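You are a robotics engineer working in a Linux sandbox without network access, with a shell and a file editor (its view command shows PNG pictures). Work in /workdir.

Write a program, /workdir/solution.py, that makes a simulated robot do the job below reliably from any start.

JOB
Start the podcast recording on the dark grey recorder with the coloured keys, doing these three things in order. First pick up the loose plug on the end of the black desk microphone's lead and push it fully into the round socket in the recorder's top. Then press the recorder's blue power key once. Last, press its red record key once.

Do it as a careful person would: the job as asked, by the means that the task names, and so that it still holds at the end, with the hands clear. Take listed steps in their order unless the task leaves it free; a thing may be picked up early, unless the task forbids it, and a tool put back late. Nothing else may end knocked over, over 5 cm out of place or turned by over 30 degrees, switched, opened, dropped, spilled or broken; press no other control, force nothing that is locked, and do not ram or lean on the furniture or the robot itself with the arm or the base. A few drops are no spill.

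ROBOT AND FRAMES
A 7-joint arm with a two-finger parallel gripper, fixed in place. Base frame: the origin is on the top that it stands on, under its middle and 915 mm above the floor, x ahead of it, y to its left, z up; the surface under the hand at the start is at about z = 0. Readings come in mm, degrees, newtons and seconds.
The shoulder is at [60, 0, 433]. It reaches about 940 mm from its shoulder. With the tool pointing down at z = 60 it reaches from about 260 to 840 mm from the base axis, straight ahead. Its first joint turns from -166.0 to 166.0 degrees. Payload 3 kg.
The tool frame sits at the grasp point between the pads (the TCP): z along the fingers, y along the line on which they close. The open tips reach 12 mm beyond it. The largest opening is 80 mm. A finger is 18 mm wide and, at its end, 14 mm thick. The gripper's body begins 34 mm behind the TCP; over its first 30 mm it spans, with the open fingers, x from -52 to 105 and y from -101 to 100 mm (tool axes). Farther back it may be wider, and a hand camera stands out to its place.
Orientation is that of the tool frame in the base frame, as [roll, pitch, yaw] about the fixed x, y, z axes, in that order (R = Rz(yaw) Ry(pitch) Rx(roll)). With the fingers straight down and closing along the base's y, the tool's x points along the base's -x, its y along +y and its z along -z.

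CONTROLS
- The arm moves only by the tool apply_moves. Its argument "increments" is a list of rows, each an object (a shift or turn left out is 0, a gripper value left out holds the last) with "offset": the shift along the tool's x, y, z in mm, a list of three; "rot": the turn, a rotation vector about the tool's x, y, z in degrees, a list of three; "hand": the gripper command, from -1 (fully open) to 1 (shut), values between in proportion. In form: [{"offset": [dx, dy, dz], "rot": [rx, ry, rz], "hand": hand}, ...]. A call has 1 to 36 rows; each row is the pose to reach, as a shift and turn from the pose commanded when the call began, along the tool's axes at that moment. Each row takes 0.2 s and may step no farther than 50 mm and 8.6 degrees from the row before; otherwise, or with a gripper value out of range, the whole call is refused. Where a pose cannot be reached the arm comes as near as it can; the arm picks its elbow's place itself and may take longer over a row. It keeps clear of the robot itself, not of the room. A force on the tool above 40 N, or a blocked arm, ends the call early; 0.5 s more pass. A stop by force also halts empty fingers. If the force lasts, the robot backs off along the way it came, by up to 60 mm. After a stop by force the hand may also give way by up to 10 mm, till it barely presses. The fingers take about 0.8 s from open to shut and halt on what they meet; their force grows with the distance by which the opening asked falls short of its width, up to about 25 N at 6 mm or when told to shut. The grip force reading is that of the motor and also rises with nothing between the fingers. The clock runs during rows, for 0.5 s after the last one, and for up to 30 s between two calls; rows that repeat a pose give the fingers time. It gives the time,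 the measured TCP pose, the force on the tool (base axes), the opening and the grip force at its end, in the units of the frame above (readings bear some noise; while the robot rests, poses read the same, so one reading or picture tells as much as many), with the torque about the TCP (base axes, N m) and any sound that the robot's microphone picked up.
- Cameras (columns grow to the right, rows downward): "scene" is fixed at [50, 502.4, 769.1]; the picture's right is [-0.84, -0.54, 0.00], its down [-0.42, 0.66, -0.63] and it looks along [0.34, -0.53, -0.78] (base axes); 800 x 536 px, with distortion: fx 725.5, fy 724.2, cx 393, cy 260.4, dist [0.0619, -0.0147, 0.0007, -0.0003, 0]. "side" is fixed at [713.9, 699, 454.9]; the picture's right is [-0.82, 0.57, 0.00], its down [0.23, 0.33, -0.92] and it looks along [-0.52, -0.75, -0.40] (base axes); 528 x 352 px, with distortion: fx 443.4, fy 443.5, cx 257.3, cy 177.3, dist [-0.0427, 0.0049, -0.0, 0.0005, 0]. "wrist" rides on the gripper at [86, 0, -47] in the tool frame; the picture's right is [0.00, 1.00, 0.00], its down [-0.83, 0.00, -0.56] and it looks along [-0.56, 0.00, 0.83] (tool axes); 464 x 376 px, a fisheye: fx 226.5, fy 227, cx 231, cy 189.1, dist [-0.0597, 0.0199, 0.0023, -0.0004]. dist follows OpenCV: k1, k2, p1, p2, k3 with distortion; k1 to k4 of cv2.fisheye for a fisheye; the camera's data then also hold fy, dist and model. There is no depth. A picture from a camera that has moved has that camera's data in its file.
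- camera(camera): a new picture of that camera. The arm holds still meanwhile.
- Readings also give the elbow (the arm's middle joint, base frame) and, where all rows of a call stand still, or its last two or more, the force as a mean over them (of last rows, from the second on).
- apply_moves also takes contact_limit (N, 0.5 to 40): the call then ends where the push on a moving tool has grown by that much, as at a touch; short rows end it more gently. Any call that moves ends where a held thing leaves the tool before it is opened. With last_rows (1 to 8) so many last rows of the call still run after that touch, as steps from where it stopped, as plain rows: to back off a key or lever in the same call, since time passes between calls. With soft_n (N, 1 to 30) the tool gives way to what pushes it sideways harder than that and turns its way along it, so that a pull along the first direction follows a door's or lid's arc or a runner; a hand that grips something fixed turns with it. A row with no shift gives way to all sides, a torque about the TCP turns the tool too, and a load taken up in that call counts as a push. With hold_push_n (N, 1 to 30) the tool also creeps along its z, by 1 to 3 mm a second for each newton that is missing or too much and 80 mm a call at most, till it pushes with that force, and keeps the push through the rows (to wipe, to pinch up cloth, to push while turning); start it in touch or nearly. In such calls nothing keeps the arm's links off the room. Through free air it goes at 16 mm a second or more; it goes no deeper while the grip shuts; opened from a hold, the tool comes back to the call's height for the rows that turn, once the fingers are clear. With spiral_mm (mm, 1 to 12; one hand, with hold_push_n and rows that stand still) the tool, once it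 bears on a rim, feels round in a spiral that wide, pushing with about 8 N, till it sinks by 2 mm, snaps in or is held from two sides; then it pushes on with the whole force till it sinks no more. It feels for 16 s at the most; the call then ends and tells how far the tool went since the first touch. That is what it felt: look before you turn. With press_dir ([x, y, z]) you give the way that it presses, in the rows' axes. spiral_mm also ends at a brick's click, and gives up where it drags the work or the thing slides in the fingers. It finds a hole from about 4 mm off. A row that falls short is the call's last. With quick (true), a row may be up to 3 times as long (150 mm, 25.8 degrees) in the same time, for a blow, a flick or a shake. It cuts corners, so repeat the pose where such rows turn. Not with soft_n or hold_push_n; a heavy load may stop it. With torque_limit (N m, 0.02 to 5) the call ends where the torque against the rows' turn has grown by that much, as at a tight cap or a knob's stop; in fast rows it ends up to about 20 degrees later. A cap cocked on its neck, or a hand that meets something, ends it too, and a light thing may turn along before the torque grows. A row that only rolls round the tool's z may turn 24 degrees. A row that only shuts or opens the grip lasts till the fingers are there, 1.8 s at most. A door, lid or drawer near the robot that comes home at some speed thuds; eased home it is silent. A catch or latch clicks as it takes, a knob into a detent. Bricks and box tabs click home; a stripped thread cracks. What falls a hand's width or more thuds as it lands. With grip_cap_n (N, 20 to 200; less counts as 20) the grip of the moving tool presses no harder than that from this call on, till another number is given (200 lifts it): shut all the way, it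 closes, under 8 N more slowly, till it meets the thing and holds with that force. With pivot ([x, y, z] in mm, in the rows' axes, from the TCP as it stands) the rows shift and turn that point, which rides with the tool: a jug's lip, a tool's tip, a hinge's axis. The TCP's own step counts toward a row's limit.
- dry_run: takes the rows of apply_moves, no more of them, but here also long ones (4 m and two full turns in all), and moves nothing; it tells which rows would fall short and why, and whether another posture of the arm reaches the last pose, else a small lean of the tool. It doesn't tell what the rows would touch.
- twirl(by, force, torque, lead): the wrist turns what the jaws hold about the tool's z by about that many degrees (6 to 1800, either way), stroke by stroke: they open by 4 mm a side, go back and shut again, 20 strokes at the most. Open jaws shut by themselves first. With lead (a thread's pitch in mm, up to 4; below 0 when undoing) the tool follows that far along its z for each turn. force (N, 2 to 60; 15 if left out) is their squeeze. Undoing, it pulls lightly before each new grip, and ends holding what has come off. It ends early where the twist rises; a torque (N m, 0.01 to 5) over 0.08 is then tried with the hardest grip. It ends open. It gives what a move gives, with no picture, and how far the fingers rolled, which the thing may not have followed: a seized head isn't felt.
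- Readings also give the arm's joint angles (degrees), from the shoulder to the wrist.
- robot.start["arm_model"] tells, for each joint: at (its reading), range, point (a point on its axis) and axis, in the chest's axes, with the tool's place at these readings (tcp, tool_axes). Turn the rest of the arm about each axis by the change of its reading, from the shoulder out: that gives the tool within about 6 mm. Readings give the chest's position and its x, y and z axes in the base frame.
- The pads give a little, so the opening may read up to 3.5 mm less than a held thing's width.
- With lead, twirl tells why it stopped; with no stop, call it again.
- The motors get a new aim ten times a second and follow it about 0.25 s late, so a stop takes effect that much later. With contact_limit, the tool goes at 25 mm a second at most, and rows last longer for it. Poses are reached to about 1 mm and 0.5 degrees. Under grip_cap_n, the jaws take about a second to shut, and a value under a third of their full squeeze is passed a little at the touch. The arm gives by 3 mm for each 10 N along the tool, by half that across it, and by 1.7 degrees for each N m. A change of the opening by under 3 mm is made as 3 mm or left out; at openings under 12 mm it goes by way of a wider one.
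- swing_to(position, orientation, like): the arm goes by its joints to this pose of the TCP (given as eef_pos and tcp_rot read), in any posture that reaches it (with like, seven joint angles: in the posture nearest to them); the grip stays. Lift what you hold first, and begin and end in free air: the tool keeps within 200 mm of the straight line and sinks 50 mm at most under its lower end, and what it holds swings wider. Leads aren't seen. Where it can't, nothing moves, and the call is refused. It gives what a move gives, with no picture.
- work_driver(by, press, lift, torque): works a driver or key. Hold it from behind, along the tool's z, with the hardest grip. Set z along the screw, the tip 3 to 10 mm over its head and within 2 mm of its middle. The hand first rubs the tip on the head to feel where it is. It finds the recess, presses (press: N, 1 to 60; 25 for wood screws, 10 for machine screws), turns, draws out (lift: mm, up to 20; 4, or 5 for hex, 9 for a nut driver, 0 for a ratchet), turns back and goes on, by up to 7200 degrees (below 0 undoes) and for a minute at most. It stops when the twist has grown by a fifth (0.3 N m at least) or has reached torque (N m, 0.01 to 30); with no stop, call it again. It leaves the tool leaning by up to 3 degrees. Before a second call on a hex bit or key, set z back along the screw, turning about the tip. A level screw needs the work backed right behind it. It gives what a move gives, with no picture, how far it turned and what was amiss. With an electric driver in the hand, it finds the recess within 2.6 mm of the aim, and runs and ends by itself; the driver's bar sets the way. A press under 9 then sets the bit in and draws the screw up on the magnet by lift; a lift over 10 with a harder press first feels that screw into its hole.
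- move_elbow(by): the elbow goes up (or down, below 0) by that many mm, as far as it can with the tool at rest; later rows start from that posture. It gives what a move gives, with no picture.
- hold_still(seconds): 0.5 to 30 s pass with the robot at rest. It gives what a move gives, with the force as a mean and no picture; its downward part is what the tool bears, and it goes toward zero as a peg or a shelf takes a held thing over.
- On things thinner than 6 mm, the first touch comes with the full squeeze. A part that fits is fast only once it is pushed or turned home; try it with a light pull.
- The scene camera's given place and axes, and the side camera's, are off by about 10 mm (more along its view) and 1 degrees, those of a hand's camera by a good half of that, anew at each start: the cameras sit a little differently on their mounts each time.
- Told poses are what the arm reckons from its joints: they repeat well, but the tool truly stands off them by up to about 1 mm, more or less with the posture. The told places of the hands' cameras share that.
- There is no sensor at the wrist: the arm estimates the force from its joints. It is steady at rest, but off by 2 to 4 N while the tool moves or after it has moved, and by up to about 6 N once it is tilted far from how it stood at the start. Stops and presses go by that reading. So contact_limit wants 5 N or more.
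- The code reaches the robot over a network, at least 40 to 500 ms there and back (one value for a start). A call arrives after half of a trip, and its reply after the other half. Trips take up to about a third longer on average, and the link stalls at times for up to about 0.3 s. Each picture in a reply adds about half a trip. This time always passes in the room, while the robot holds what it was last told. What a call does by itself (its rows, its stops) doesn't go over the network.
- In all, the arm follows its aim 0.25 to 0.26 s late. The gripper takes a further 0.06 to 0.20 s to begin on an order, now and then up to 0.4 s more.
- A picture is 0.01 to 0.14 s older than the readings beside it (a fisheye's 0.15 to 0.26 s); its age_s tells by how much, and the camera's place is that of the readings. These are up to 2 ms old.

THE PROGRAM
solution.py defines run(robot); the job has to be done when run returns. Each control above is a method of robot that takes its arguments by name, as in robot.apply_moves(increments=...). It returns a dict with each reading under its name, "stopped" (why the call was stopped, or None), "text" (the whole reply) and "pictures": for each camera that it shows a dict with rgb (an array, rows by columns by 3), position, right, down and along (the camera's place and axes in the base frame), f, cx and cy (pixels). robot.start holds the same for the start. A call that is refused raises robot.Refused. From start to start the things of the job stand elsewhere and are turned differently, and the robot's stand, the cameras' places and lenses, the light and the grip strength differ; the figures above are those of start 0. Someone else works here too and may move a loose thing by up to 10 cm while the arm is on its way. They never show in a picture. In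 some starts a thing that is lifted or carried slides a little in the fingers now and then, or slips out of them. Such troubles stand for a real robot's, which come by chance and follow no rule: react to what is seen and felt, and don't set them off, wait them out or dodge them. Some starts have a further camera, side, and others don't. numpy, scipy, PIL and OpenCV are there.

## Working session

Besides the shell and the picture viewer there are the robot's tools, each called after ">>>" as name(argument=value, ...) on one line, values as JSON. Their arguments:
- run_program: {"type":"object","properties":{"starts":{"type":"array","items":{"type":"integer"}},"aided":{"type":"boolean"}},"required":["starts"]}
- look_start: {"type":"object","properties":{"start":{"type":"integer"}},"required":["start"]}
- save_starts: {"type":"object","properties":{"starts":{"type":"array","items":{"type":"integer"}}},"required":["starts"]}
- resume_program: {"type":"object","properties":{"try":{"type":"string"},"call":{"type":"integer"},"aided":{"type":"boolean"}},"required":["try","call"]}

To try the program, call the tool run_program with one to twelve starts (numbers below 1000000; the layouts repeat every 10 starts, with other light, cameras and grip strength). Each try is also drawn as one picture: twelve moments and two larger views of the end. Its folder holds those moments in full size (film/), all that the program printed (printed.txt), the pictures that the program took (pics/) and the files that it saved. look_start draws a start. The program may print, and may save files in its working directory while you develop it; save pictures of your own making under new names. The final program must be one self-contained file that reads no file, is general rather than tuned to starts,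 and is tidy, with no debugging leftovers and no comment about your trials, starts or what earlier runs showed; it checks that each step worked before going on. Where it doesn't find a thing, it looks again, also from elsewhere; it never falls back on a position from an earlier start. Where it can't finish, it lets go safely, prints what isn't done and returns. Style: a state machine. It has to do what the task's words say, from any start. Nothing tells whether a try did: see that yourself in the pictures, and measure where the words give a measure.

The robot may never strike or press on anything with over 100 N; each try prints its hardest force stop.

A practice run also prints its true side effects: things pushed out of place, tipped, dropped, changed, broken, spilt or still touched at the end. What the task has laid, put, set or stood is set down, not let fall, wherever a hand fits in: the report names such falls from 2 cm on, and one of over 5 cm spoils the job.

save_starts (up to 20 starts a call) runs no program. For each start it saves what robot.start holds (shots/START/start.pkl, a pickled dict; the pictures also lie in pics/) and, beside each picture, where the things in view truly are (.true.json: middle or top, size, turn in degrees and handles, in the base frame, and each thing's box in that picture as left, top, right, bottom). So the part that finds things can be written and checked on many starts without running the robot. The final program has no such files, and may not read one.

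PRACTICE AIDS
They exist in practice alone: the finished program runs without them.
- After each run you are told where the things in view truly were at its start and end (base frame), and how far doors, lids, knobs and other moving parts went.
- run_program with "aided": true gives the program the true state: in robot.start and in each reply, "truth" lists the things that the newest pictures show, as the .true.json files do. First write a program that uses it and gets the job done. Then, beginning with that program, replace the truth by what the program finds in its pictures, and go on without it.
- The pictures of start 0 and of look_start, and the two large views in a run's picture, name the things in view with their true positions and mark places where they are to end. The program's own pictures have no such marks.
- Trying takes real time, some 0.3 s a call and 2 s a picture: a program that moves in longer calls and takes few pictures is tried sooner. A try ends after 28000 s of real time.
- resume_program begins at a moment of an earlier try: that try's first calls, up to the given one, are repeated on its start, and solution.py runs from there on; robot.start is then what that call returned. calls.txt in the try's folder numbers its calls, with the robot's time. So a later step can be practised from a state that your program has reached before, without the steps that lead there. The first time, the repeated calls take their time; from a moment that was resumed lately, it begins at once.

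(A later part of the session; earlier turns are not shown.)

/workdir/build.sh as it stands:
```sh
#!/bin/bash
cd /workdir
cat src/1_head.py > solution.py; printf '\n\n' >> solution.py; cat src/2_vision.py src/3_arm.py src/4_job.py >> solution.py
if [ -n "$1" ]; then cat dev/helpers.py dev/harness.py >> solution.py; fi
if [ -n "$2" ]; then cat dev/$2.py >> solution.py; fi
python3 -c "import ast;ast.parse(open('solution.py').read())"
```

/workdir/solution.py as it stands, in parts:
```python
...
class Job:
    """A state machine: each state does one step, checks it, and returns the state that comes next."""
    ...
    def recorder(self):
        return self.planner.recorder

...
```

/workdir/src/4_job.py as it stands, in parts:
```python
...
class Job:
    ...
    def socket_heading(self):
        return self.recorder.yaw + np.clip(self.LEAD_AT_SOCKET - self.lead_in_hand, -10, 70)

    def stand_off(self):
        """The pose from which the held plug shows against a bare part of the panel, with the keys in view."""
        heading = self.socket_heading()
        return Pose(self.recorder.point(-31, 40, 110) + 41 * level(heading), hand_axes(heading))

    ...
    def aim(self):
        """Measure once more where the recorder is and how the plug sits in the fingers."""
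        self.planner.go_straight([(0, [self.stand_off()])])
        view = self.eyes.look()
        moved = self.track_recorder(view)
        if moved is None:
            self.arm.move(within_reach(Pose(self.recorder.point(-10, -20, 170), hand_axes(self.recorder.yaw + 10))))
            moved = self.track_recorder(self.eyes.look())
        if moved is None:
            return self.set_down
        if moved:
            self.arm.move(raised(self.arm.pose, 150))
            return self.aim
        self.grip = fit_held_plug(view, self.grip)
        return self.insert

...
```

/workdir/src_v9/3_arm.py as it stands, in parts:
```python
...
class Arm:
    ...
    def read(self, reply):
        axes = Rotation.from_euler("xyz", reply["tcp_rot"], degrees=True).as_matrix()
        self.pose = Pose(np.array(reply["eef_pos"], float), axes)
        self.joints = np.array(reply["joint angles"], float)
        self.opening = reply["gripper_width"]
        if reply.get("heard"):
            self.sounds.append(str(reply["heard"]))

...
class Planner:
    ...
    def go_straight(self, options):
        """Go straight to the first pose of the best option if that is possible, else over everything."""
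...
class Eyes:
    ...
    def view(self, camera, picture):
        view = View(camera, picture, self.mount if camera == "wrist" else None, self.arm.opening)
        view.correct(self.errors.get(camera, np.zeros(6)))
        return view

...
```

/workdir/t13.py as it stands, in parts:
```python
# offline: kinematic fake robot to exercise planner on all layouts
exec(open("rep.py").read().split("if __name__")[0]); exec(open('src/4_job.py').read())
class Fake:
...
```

```bash
cd /workdir && cat src/2_vision.py
```

```text
# ------------------------------------------------------------------------------------------ vision

class View:
    """One picture with its camera; a hand camera's view also knows the tool's pose and opening."""

    def __init__(self, camera, picture, mount=None, opening=None):
        self.camera = camera
        self.lens = picture
        self.rgb = picture["rgb"].astype(np.float32)
        self.grey = self.rgb.mean(axis=2)
        self.shade = np.log(cv2.GaussianBlur(self.grey, (0, 0), 0.8) + 8)
        left, _, right = np.linalg.svd(np.array([picture["right"], picture["down"], picture["along"]]).T)
        self.told = Pose(np.array(picture["position"], float), left @ right)
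        self.p, self.R = self.told
        self.opening = opening
        self.tool = None
        if mount is not None:
            tool_axes = self.told.R @ mount.R.T
            self.tool = Pose(self.told.p - tool_axes @ mount.p, tool_axes)

    def correct(self, error):
        """Allow for the camera's error on its mount: a shift and a turn in the camera's own axes."""
        self.p = self.told.p + self.told.R @ error[:3]
        self.R = self.told.R @ turn(error[3:])

    def project(self, points):
        x, y, z = np.moveaxis((points - self.p) @ self.R, -1, 0)
        k = self.lens.get("dist", np.zeros(5))
        if self.lens.get("model") == "fisheye":
            r = np.maximum(np.hypot(x, y), 1e-9)
            angle = np.minimum(np.arctan2(r, z), 1.5)
            a2 = angle * angle
            scale = angle * (1 + a2 * (k[0] + a2 * (k[1] + a2 * (k[2] + a2 * k[3])))) / r
            u, v = x * scale, y * scale
        else:
            z = np.maximum(z, 1e-3)
            a, b = np.clip(x / z, -1.2, 1.2), np.clip(y / z, -1.2, 1.2)
            r2 = a * a + b * b
            scale = 1 + r2 * (k[0] + r2 * (k[1] + r2 * k[4]))
            u = a * scale + 2 * k[2] * a * b + k[3] * (r2 + 2 * a * a)
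            v = b * scale + k[2] * (r2 + 2 * b * b) + 2 * k[3] * a * b
        focal_y = self.lens.get("fy", self.lens["f"])
        return np.stack([self.lens["f"] * u + self.lens["cx"], focal_y * v + self.lens["cy"]], axis=-1)

    def sample(self, image, points):
        """The image's values at these points in space."""
        pixels = self.project(points).astype(np.float32).reshape(-1, 2)
        count = len(pixels)
        block = np.resize(pixels, (count // 1024 + 1, 1024, 2))
        values = cv2.remap(image, block, None, cv2.INTER_LINEAR, borderMode=cv2.BORDER_REPLICATE)
        return values.reshape(-1, *image.shape[2:])[:count].reshape(points.shape[:-1] + image.shape[2:])

    def sees(self, points):
        """Whether the points lie in the picture and, for a hand camera, not behind the hand."""
        rows, columns = self.grey.shape
        u, v = np.moveaxis(self.project(points), -1, 0)
        seen = (u > 3) & (u < columns - 4) & (v > 3) & (v < rows - 4)
        if self.lens.get("model") == "fisheye":
            seen &= np.hypot(u - self.lens["cx"], v - self.lens["cy"]) < 0.5 * columns - 12
        if self.tool is not None:
            eye = (self.p - self.tool.p) @ self.tool.R
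            ray = (points - self.p) @ self.tool.R
            seen &= ray[..., 2] > -0.3 * ray[..., 0]
            for face_x in (9.0, -9.0):
                share = (face_x - eye[0]) / np.minimum(ray[..., 0], -1e-6)
                aside = np.abs(eye[1] + share * ray[..., 1]) - self.opening / 2
                ahead = eye[2] + share * ray[..., 2]
                seen &= ~((share < 1.15) & (ahead < 14) & (aside > -1.5) & (aside < 20 - 0.5 * ahead))
        return seen


def desk_grid(centre, half, step):
    steps = np.arange(-half, half + 1e-6, step)
    x, y = np.meshgrid(centre[0] + steps, centre[1] + steps)
    return np.stack([x, y, np.zeros_like(x)], axis=-1)


def peaks(score, spacing, count):
    """The indices of the highest local maxima of a map, best first."""
    score = score.astype(np.float32)
    rows, columns = np.nonzero((score >= widen(score, spacing)) & (score > 0))
    found = []
    for i in np.argsort(-score[rows, columns]):
        if all(max(abs(rows[i] - r), abs(columns[i] - c)) > spacing for r, c in found):
            found.append((rows[i], columns[i]))
            if len(found) == count:
                break
    return found


def widen(score, cells):
    return cv2.dilate(score.astype(np.float32), np.ones((2 * cells + 1, 2 * cells + 1), np.uint8))


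def spot_recorder(view, centre=(150, 0), half=900):
    """The recorder's rough place from the pattern of its four coloured keys, or None."""
    step = 3.0
    grid = desk_grid(centre, half, step) + KEY_Z * UP
    balance = np.median(view.rgb[view.grey > 20], axis=0)
    top = view.sample(view.rgb, grid) * (balance.mean() / balance).astype(np.float32)
    red, green, blue = np.moveaxis(top / (top.mean(axis=2, keepdims=True) + 25), -1, 0) * view.sees(grid)
    colours = {"power": np.minimum(blue - red, 2 * (blue - green)),
               "record": red - np.maximum(green, blue) - np.abs(green - blue),
               "play": 1.5 * (green - np.maximum(red, blue)),
               "erase": np.minimum(red, green) - blue - 0.5 * np.abs(red - green)}
    maps, spots = {}, {}
    for name, colour in colours.items():
        colour = np.maximum(colour, 0).astype(np.float32)
        blob = cv2.GaussianBlur(colour, (0, 0), 7 / step) - cv2.GaussianBlur(colour, (0, 0), 20 / step)
        maps[name] = np.clip(widen(blob, 1) / 0.08, 0, 1) + 0.3 * np.clip(blob / 0.3, 0, 1)
        spots[name] = [grid[index][:2] for index in peaks(blob, 5, 8)]

    best_score, best = 3.0, None
    for first, second in itertools.combinations(colours, 2):
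        span = np.subtract(KEYS[second], KEYS[first])
        for a, b in itertools.product(spots[first], spots[second]):
            if abs(np.linalg.norm(b - a) / np.linalg.norm(span) - 1) > 0.18:
                continue
            yaw = bearing_of(b - a) - bearing_of(span)
            middle = turn([0, 0, yaw])[:2, :2] @ np.add(KEYS[first], KEYS[second]) / 2
            guess = Recorder(*((a + b) / 2 - middle), yaw)
            cells = [np.clip(np.round((guess.key(name) - grid[0, 0])[1::-1] / step), 0, len(grid) - 1).astype(int)
                     for name in colours]
            score = sum(maps[name][tuple(cell)] for name, cell in zip(colours, cells))
            if score > best_score:
                best_score, best = score, guess
    return best


def edge_along(profiles, offsets, sigma):
    """The place and steepness of the steepest rise in each profile."""
    spacing = offsets[1] - offsets[0]
    slope = gaussian_filter1d(profiles, sigma / spacing, axis=-1, order=1, mode="nearest") / spacing
    index = slope.argmax(axis=-1)
    steepness = slope.max(axis=-1)
    near = np.abs(offsets - offsets[index][:, None]) < 3 * sigma
    weight = np.maximum(slope - 0.6 * steepness[:, None], 0) * near
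    place = (weight * offsets).sum(axis=-1) / (weight.sum(axis=-1) + 1e-9)
    return place, np.where((index > 1) & (index < len(offsets) - 2), steepness, 0)


def measure_keys(view, recorder):
    """The pixel at the middle of each key whose round edge shows well."""
    spokes = level(np.arange(0, 360, 7.5))
    vividness = 2 * view.rgb.max(axis=2) - view.rgb.min(axis=2)
    pixels = {}
    for name in KEYS:
        centre = recorder.key(name)
        if not view.sees(centre + KEY_RADIUS * spokes).all():
            continue
        share = 0
        for reach in (6, 3, 2):
            offsets = np.arange(-reach, reach + 0.01, 0.2)
            profiles = view.sample(vividness, centre + spokes[:, None] * (KEY_RADIUS + offsets)[:, None])
            place, steepness = edge_along(-profiles, offsets, 0.5)
            good = steepness > max(0.4 * np.median(steepness), 2)
            if good.sum() < 20:
                share = 0
                break
            edge = (spokes * (KEY_RADIUS + place)[:, None])[good, :2]
            fit = least_squares(lambda c: np.linalg.norm(edge - c[:2], axis=1) - c[2], [0, 0, KEY_RADIUS],
                                loss="cauchy", f_scale=0.4)
            centre = centre + [fit.x[0], fit.x[1], 0]
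            share = np.sum(np.abs(fit.fun) < 0.7) / len(spokes) if abs(fit.x[2] - KEY_RADIUS) < 1.2 else 0
        if share > 0.55:
            pixels[name] = view.project(centre)
    return pixels


def fit_recorder(sightings, recorder, errors, cameras=()):
    """Fit the recorder's place to sighted keys, and with it the mounting errors of the named cameras.

    Returns the recorder, all cameras' errors, and the largest mean misfit of a view in pixels.
    """
    def unpack(x):
        fitted = dict(errors, **{name: x[4 + 6 * i:10 + 6 * i] for i, name in enumerate(cameras)})
        return Recorder(*x[:3]), fitted

    def misfits(x):
        place, fitted = unpack(x)
        for view, pixels in sightings:
            view.correct(fitted.get(view.camera, np.zeros(6)))
            keys = np.array([place.key(name) for name in pixels]) + (x[3] - 0.5) * UP
            yield view.project(keys) - np.array(list(pixels.values()))

    def residuals(x):
        spreads = [[5] * 3 + [0.6] * 3 if name == "wrist" else [12] * 3 + [1] * 3 for name in cameras]
        prior = x[3:] / np.concatenate([[0.4], *spreads])
        return np.concatenate([m.ravel() / 0.3 for m in misfits(x)] + [prior])

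    start = np.concatenate([recorder.origin[:2], [recorder.yaw, 0], np.zeros(6 * len(cameras))])
    x = least_squares(residuals, least_squares(residuals, start).x, loss="soft_l1", f_scale=2).x
    return (*unpack(x), max(np.linalg.norm(m, axis=1).mean() for m in misfits(x)))


def outline(eye, shape, feet, axes):
    """Points on a round body's outline as seen from the eye, for many poses at once.

    Returns the points, their outward directions across the line of sight, the places on the axis
    that they belong to, and whether each exists. The order is left side, right side, foot, shoulder.
    """
    feet, axes = feet[..., None, :], axes[..., None, :]
    height, radius, slope = np.array(shape.stations, float).T
    above = dot(eye - feet, axes)
    across = eye - feet - above[..., None] * axes
    toward = unit(across)
    side = np.cross(axes, toward)
    cosine = (radius + slope * (above - height)) / np.linalg.norm(across, axis=-1)
    exists = np.abs(cosine) < 0.9
    cosine = np.clip(cosine, -0.9, 0.9)[..., None]
    spine = feet + height[:, None] * axes
    points, normals = [], []
    for sign in (1, -1):
        radial = cosine * toward + sign * np.sqrt(1 - cosine ** 2) * side
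        points.append(spine + radius[:, None] * radial)
        normals.append(unit(radial - slope[:, None] * axes))
    spines, exist = [spine, spine], [exists, exists]
    arc = np.radians(np.linspace(-60, 60, 9))[:, None]
    radial = np.sign(above)[..., None] * np.cos(arc) * toward + np.sin(arc) * side
    for rise, outward in [(0, radial - axes)] + ([(shape.shoulder, axes)] if shape.shoulder else []):
        rim = feet + rise * axes + shape.foot_radius * radial
        normal = unit(np.cross(np.cross(axes, radial), rim - eye))
        points.append(rim)
        normals.append(normal * np.sign(dot(normal, outward))[..., None])
        spines.append(rim - 4 * normals[-1])
        exist.append(np.ones(rim.shape[:-1], bool))
    return (*(np.concatenate(part, axis=-2) for part in (points, normals, spines)), np.concatenate(exist, axis=-1))


def contrast(view, points, shade):
    """How much lighter than the shade the picture is at these points, up to 1."""
    return np.clip((view.sample(view.shade, points) - shade) / 0.45, -0.3, 1)


def darkness(view, shape, feet, axes, margin):
    """How well a dark body in each pose explains the picture, from 0 to 1."""
    points, normals, spines, exists = outline(view.p, shape, feet, np.broadcast_to(axes, feet.shape))
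    outside = points + margin * normals
    inside = (2 * view.sample(view.shade, points - margin * normals) + view.sample(view.shade, spines)) / 3
    seen = exists & view.sees(outside)
    lighter = contrast(view, outside, inside) * seen
    count = len(shape.stations)
    parts = np.stack([lighter[..., part].sum(axis=-1) / np.maximum(seen[..., part].sum(axis=-1), 5)
                      for part in (slice(count), slice(count, 2 * count), slice(2 * count, None))])
    return np.maximum(0.5 * (parts.mean(axis=0) + parts.min(axis=0)), 0)


def find_microphone(views, recorder, centre, half):
    """The likeliest middle of the microphone's base within a square of the desk, and how well it shows there."""
    grid = desk_grid(centre, half, 8)
    inner, outer = (grid[..., None, :] + (MICROPHONE.foot_radius + margin) * level(np.arange(0, 360, 20.0)) + 3 * UP
                    for margin in (-9, 9))
    total = 0
    for view in views:
        round_base = np.maximum((contrast(view, outer, view.sample(view.shade, inner)) * view.sees(outer)).mean(-1), 0)
        for score in (round_base, darkness(view, MICROPHONE, grid, UP, 6)):
            total = total + (0.77 * widen(score, 1) + 0.23 * score) ** 2
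    local = recorder.local(grid)
    total *= (box_distance(local[..., :2], -RECORDER_HALF, RECORDER_HALF) > 35) & (local[..., 1] < BACK_ROW)
    return grid.reshape(-1, 3)[total.argmax()], total.max()


def resting_axes():
    """The directions that a resting plug may have, in three lists: standing, leaning on its lead, and lying."""
    def cone(tilt, count):
        return list(turn(tilt * level(np.arange(count) * 360 / count)) @ UP)

    return [UP] + cone(28, 8), cone(62, 18), cone(90, 24)


def plug_candidates(views, recorder, microphone, centre, half, axes, count):
    """The likeliest poses of a plug with one of these directions on the desk or the recorder, best first."""
    grid = desk_grid(centre, half, 4)
    grid[..., 2] = recorder.floor_under(grid)
    out = (grid - microphone) * [1, 1, 0]
    distance = np.linalg.norm(out, axis=-1)
    free = (distance > MICROPHONE.foot_radius + 15) & (distance < LEAD_LENGTH) & (box_distance(grid, *STAND) > 10)
    free &= dot(out, unit(recorder.origin - microphone)) > -0.2 * distance
    local = recorder.local(grid)
    free &= (np.linalg.norm(local[..., :2] - SOCKET, axis=-1) > 14) & (local[..., 1] < BACK_ROW)
    middles, ring = grid + 12 * UP, 30 * level(np.arange(0, 360, 45.0))
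    free &= sum((np.median(view.sample(view.shade, middles[..., None, :] + ring), axis=-1)
                 - view.sample(view.shade, middles) > 0.12) & view.sees(middles)
                for view in views) >= (len(views) + 1) // 3
    totals = np.zeros((len(axes), *free.shape))
    feet = [grid + rest_height(axis) * UP - 20 * axis * [1, 1, 0] for axis in axes]
    for total, axis, foot in zip(totals, axes, feet):
        for view in views:
            seen = free & view.sees(middles)
            score = np.zeros(free.shape)
            score[seen] = darkness(view, PLUG, foot[seen], axis, 3.5)
            doubt = 0.05 if axis is UP else 0.12
            evidence = (score if view.tool is not None else widen(score, 1)) ** 3 - doubt * seen
            total += evidence / (1 if view.tool is not None else sum(other.camera == view.camera for other in views))
    best, which = totals.max(axis=0), totals.argmax(axis=0)
    return [Plug(feet[which[index]][index], axes[which[index]], best[index]) for index in peaks(best, 6, count)]


def rest_height(axis):
    """How high the middle of the plug's foot is when its rim touches the ground."""
    return PLUG_RADIUS * np.hypot(axis[..., 0], axis[..., 1])


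def refine_guess(views, recorder, guess):
    """The resting pose near a guess in which a dark body explains the views best."""
    steps = np.array(list(itertools.product((-1, 0, 1), repeat=4)), float)
    foot, axis = guess.foot, guess.axis
    for size in (4, 4, 3, 2, 1.5):
        axes = turn(3 * size * steps[:, 2:] @ np.linalg.svd(axis[None])[2][1:]) @ axis
        feet = foot + size * steps[:, :2] @ np.eye(3)[:2] + 20 * (axis - axes)
        feet[:, 2] = recorder.floor_under(guess.foot) + rest_height(axes)
        scores = sum(darkness(view, PLUG, feet, axes, 1.5 + size / 3) for view in views) - (axes[:, 2] < -0.1)
        foot, axis = feet[scores.argmax()], axes[scores.argmax()]
    return Plug(foot, axis, scores.max())


def fit_plug(views, shape, guess, prior, reaches):
    """Fit the plug's outline to the edges in the views; prior(foot, axis) gives further residuals."""
    foot, axis = guess.foot, guess.axis
    quality = 0.0
    for reach in reaches:
        offsets = np.arange(-reach - 0.6, reach + 0.61, 0.15)
        anchors, normals, edges, visible = [], [], [], 0
        for view in views:
            points, normal, _, exists = outline(view.p, shape, foot, axis)
            along = np.cross(normal, unit(points - view.p))
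            lines = points[:, None] + normal[:, None] * offsets[:, None]
            profiles = np.mean([view.sample(view.grey, lines + s * along[:, None]) for s in (-1, 0, 1)], axis=0)
            pixel = np.linalg.norm(foot - view.p) / view.lens["f"]
            place, steepness = edge_along(profiles, offsets, max(0.4, 0.8 * pixel))
            seen = exists & view.sees(points + normal)
            good = seen & (steepness * max(pixel, 0.6) > 0.035 * (profiles.mean(axis=1) + 10))
            visible += seen.sum()
            anchors.append(points[good])
            normals.append(normal[good])
            edges.append(place[good])
        anchors, normals, edges = map(np.concatenate, (anchors, normals, edges))
        if len(edges) < 6:
            return Plug(foot, axis, 0.0)
        swings = np.linalg.svd(axis[None])[2][1:]

        def residuals(x):
            rotation = turn(x[3:] @ swings)
            moved = foot + x[:3] + (anchors - foot) @ rotation.T
            return np.concatenate([(dot(moved - anchors, normals) - edges) / 0.3, prior(foot + x[:3], rotation @ axis)])

        def loss(squares):
            robust = np.arange(len(squares)) < len(edges)
            z = squares * robust / reach
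            value = np.where(robust, reach * np.log1p(z), squares)
            return np.array([value, 1 / (1 + z), robust / -reach / (1 + z) ** 2])

        fit = least_squares(residuals, np.zeros(5), loss=loss, max_nfev=20)
        foot, axis = foot + fit.x[:3], turn(fit.x[3:] @ swings) @ axis
        quality = np.sum(np.abs(fit.fun[:len(edges)]) < 2.5) / max(visible, 14 * len(views))
    return Plug(foot, axis, quality)


def fit_resting_plug(views, guess, recorder):
    """The pose of a plug whose foot touches the desk or the recorder."""
    floor = recorder.floor_under(guess.foot)

    def prior(foot, axis):
        return np.concatenate([[(foot[2] - floor - rest_height(axis)) / 1.0], (axis - guess.axis) / 0.3])

    return fit_plug(views, PLUG, guess, prior, (5, 3, 2, 1.5, 1.5))


def fit_held_plug(view, grip):
    """The pose of the plug between the pads, in the tool's frame; grip is how it sat there before.

    That pose is kept if the plug can't be measured: if it shows end on, or if its lead hides too much of it.
    """
    if pitch_of(grip) > 40:
        return grip
    tool = view.tool
    options = np.meshgrid(np.arange(-9, 10, 3), np.arange(-9, 9.1, 1), np.arange(-4, 10, 1.0), (-1, 0, 1))
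    swing, aside, slide, across = (option.ravel() for option in options)
    pitch = np.radians(pitch_of(grip) + swing)
    axes = np.stack([np.sin(pitch), 0 * pitch, -np.cos(pitch)], axis=-1)
    pivot = (grip.foot + 26 * grip.axis) * [1, 0, 1]
    feet = pivot + np.c_[aside, across, 0 * aside] - (26 + slide[:, None]) * axes
    points, normals, _, _ = outline(view.p, HELD_PLUG, tool.p + feet @ tool.R.T, axes @ tool.R.T)
    rise = view.sample(view.shade, points + 0.8 * normals) - view.sample(view.shade, points - 0.8 * normals)
    score = np.mean(np.minimum(np.where(rise > 0, rise, -0.5 * rise), 0.2) / 0.2, axis=1)
    score -= 0.015 * ((aside / 5) ** 2 + (slide / 3) ** 2 + (swing / 5) ** 2)
    best = score.argmax()

    def prior(foot, axis):
        foot, axis = (foot - tool.p) @ tool.R, axis @ tool.R
        shift = foot + 26 * axis - pivot
        return np.concatenate([[axis[1] / 0.02], shift / [4, 1, 1.3], (axis - grip.axis) / 0.04])

    guess = Plug(tool.p + tool.R @ feet[best], tool.R @ axes[best], 0)
    plug = fit_plug([view], HELD_PLUG, guess, prior, (1.2, 1, 1))
    return Plug((plug.foot - tool.p) @ tool.R, plug.axis @ tool.R, plug.quality) if plug.quality > 0.55 else grip


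def pitch_of(grip):
    """By how much a held plug's top leans towards the hand's camera."""
    return math.degrees(math.atan2(grip.axis[0], -grip.axis[2]))


def socket_filled(view, recorder):
    """Whether a dark body in the socket hides the far side of its bright rim."""
    mouth = recorder.point(*SOCKET, RIM_Z)
    spokes = level(bearing_of(mouth - view.p) + np.arange(-12, 13, 6.0))
    far_rim = view.sample(view.shade, mouth + spokes[:, None] * np.arange(7, 15.1, 1)[:, None]).max(axis=1)
    panel = view.sample(view.shade, recorder.point(*SOCKET, PANEL_Z) + 30 * level(np.arange(0, 360, 20.0)))
    return np.median(far_rim) < np.median(panel) - 0.05


def ridge(view, points, tangents):
    """How much each point looks like a piece of lead that runs along its tangent, from 0 to 1."""
    across = unit(np.cross(tangents, points - view.p)) * (LEAD_RADIUS + 3.5)
    beside = np.minimum(view.sample(view.shade, points + across), view.sample(view.shade, points - across))
    return np.clip((beside - view.sample(view.shade, points)) / 0.3, 0, 1) * view.sees(points)


def trace_lead(views, plug, recorder, length):
    """Follow the lead from the plug's top; returns points 4 mm apart and how well they show, from 0 to 1."""
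    spokes = level(np.arange(0, 360, 45.0))[:, :2]
    bends = np.r_[[[0, 0]], 0.1 * spokes, 0.25 * spokes, 0.45 * spokes]
    paths, tangents, scores = (plug.foot + PLUG_LENGTH * plug.axis)[None, None], plug.axis[None], np.zeros(1)
    for _ in range(length // 4):
        side = unit(np.cross(tangents, [0.6, 0.7, 0.39]))
        bent = unit(tangents[:, None] + bends @ np.stack([side, np.cross(tangents, side)], axis=1)).reshape(-1, 3)
        parent = np.repeat(np.arange(len(paths)), len(bends))
        points = paths[parent, -1] + 4 * bent
        gain = np.mean([ridge(view, points, bent) for view in views], axis=0)
        gain -= 1.5 * np.tile(dot(bends, bends), len(paths)) + (points[:, 2] < recorder.floor_under(points))
        total = scores[parent] + gain
        order = np.argsort(-total)
        _, distinct = np.unique(np.round(np.c_[points / 1.5, bent / 0.15])[order], axis=0, return_index=True)
        keep = order[np.sort(distinct)[:400]]
        paths = np.concatenate([paths[parent[keep]], points[keep, None]], axis=1)
        tangents, scores = bent[keep], total[keep]
    return paths[0], scores[0] / (length // 4)


def measure_plug(views, recorder, microphone, centre):
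    """How surely there is a plug near a place, from 0 to 2, and its pose."""
    best = (0.0, None)
    for axes, count in zip(resting_axes(), (2, 3, 5)):
        for guess in plug_candidates(views, recorder, microphone, centre, 130, axes, count):
            plug = fit_resting_plug(views, refine_guess(views, recorder, guess), recorder)
            score = plug.quality + 0.5 * np.mean([darkness(view, PLUG, plug.foot, plug.axis, 2) for view in views])
            if score + 0.5 > best[0]:
                score += 0.5 * trace_lead(views, plug, recorder, 100)[1]
                best = max(best, (score, plug), key=lambda entry: entry[0])
    return best


def middle_of(plug):
    return plug.foot + PLUG_LENGTH / 2 * plug.axis


def lead_bearings(plug, lead):
    """The bearings at which the lead bends away from a standing plug: close by, and where it has come down."""
    out = (lead - plug.foot) - np.outer((lead - plug.foot) @ plug.axis, plug.axis)
    distance = np.linalg.norm(out, axis=1)
    return [bearing_of(out[np.argmax(distance >= min(reach, distance.max()))]) for reach in (18, 60)]
```

```bash
cd /workdir && python3 - <<'E'
p='src/4_job.py'
s=open(p).read()
s=s.replace('''    def stand_off(self):
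        """The pose from which the held plug shows against a bare part of the panel, with the keys in view."""
        heading = self.socket_heading()
''','''    def stand_off(self, aside=0):
        """The pose from which the held plug shows against a bare part of the panel, with the keys in view."""
        heading = self.socket_heading() + aside
''')
s=s.replace('''        """Measure once more where the recorder is and how the plug sits in the fingers."""
        self.planner.go_straight([(0, [self.stand_off()])])
''','''        """Measure where the recorder is and how the plug sits in the fingers; after a miss, from another side."""
        aside = (0, -25, 25)[self.misses % 3]
        self.planner.go_straight([(0, [self.stand_off(aside)]), (15, [self.stand_off()])])
''')
open(p,'w').write(s)
E
ls dev; cat dev/harness.py | head -80; cat fin.py
```

```text
base.py
e1.py
e2.py
e3.py
exp.py
exp2.py
exp3.py
exp4.py
exp5.py
harness.py
helpers.py
noside.py
vis.py
x1.py


# ---- dev harness
import pickle, time, functools, traceback
_LOG = []
class _Proxy:
    def __init__(s, r):
        s._r = r; s.Refused = r.Refused
        s.start = {k: v for k, v in r.start.items() if k != 'truth'}
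        _LOG.append(dict(kind='start', reply=r.start))
    def __getattr__(s, n):
        f = getattr(s._r, n)
        def g(**kw):
            rep = f(**kw)
            _LOG.append(dict(kind=n, args=kw, reply=rep, state=_STATE[0], opening=_JOB[0].arm.opening))
            return {k: v for k, v in rep.items() if k != 'truth'}
        return g
_STATE = [None]; _JOB = [None]
def _plain(v):
    if isinstance(v, Recorder): return ('rec', *v.origin[:2], v.yaw)
    if isinstance(v, tuple): return tuple(_plain(x) for x in v)
    if isinstance(v, list): return [_plain(x) for x in v]
    if isinstance(v, dict): return {k: _plain(x) for k, x in v.items() if isinstance(k, str)}
    if isinstance(v, (int, float, str, np.ndarray, np.generic, type(None))): return v
    return None
def _wrap(name):
    f = getattr(Job, name)
    @functools.wraps(f)
    def g(self):
        _STATE[0] = name; t = time.process_time(); res = 'exc'
        try:
            nxt = f(self); res = getattr(nxt, '__name__', None); return nxt
        except Exception as e:
            res = 'exc ' + repr(e); raise
        finally:
            d = _plain(dict(self.__dict__)); d.update(rec=_plain(self.recorder), mic=self.microphone, errors=dict(self.eyes.errors))
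            _LOG.append(dict(kind='state', name=name, next=res, job=d, cpu=time.process_time() - t))
    setattr(Job, name, g)
import inspect as _inspect
for _n, _f in list(vars(Job).items()):
    if callable(_f) and _n not in ('run', '__init__') and _f.__code__.co_argcount == 1 and _n not in _HELPERS: _wrap(_n)
def run(robot):
    try:
        _JOB[0] = Job(_Proxy(robot)); _JOB[0].run()
    except Exception: traceback.print_exc()
    finally: pickle.dump(_LOG, open('log.pkl', 'wb'))
# one line per run: states in short, plug at the snap and at the end
exec(open("rep.py").read().split("if __name__")[0])
ab=dict(find_recorder='',survey='S',find_plug='f',inspect_plug='I',grasp='G',fetch='Fe',lay_out='Lay',lift='L',carry='C',aim='A',insert='in',rock='ro',withdraw='wd',set_down='sd',release='rl',check='c',press_power='P',press_record='R',recover='REC',finish='.',give_up='GIVEUP')
for s in sys.argv[1:]:
    L=getlog(s); T={}; o=[]
    for e in L:
        if 'reply' in e:
            T={**T,**things(e['reply'])}; r=e['reply']
            if e.get('args',{}).get('soft_n'): o.append('<F%.0f,%.0f %s>'%(np.hypot(*r['force'][:2]),r['force'][2],(r['stopped'] or '')[:30]))
            continue
        p=T.get('microphone plug'); x=ab[e['name']]
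        if e['name'] in('insert','rock','recover') and p: x+='[z%.0f t%d]'%(p['centre'][2],p['tilt'])
        if e['next'] and e['next'].startswith('exc'): x+='!'+e['next'][12:40]
        o.append(x)
    print(s,' '.join(o).strip(),'end z%.0f t%d'%(p['centre'][2],p['tilt']))
```

```bash
cd /workdir && cat > dev/x2.py <<'E'

_old_grasp = Job.grasp
import functools as _ft
@_ft.wraps(_old_grasp)
def _g(self):
    nxt = _old_grasp(self)
    self.misses = 1 + int(abs(self.recorder.origin[0]) ) % 2
    print("forced misses", self.misses)
    return nxt
Job.grasp = _g
E
./build.sh dev x2 && tail -12 solution.py
```

```text
    except Exception: traceback.print_exc()
    finally: pickle.dump(_LOG, open('log.pkl', 'wb'))

_old_grasp = Job.grasp
import functools as _ft
@_ft.wraps(_old_grasp)
def _g(self):
    nxt = _old_grasp(self)
    self.misses = 1 + int(abs(self.recorder.origin[0]) ) % 2
    print("forced misses", self.misses)
    return nxt
Job.grasp = _g
```

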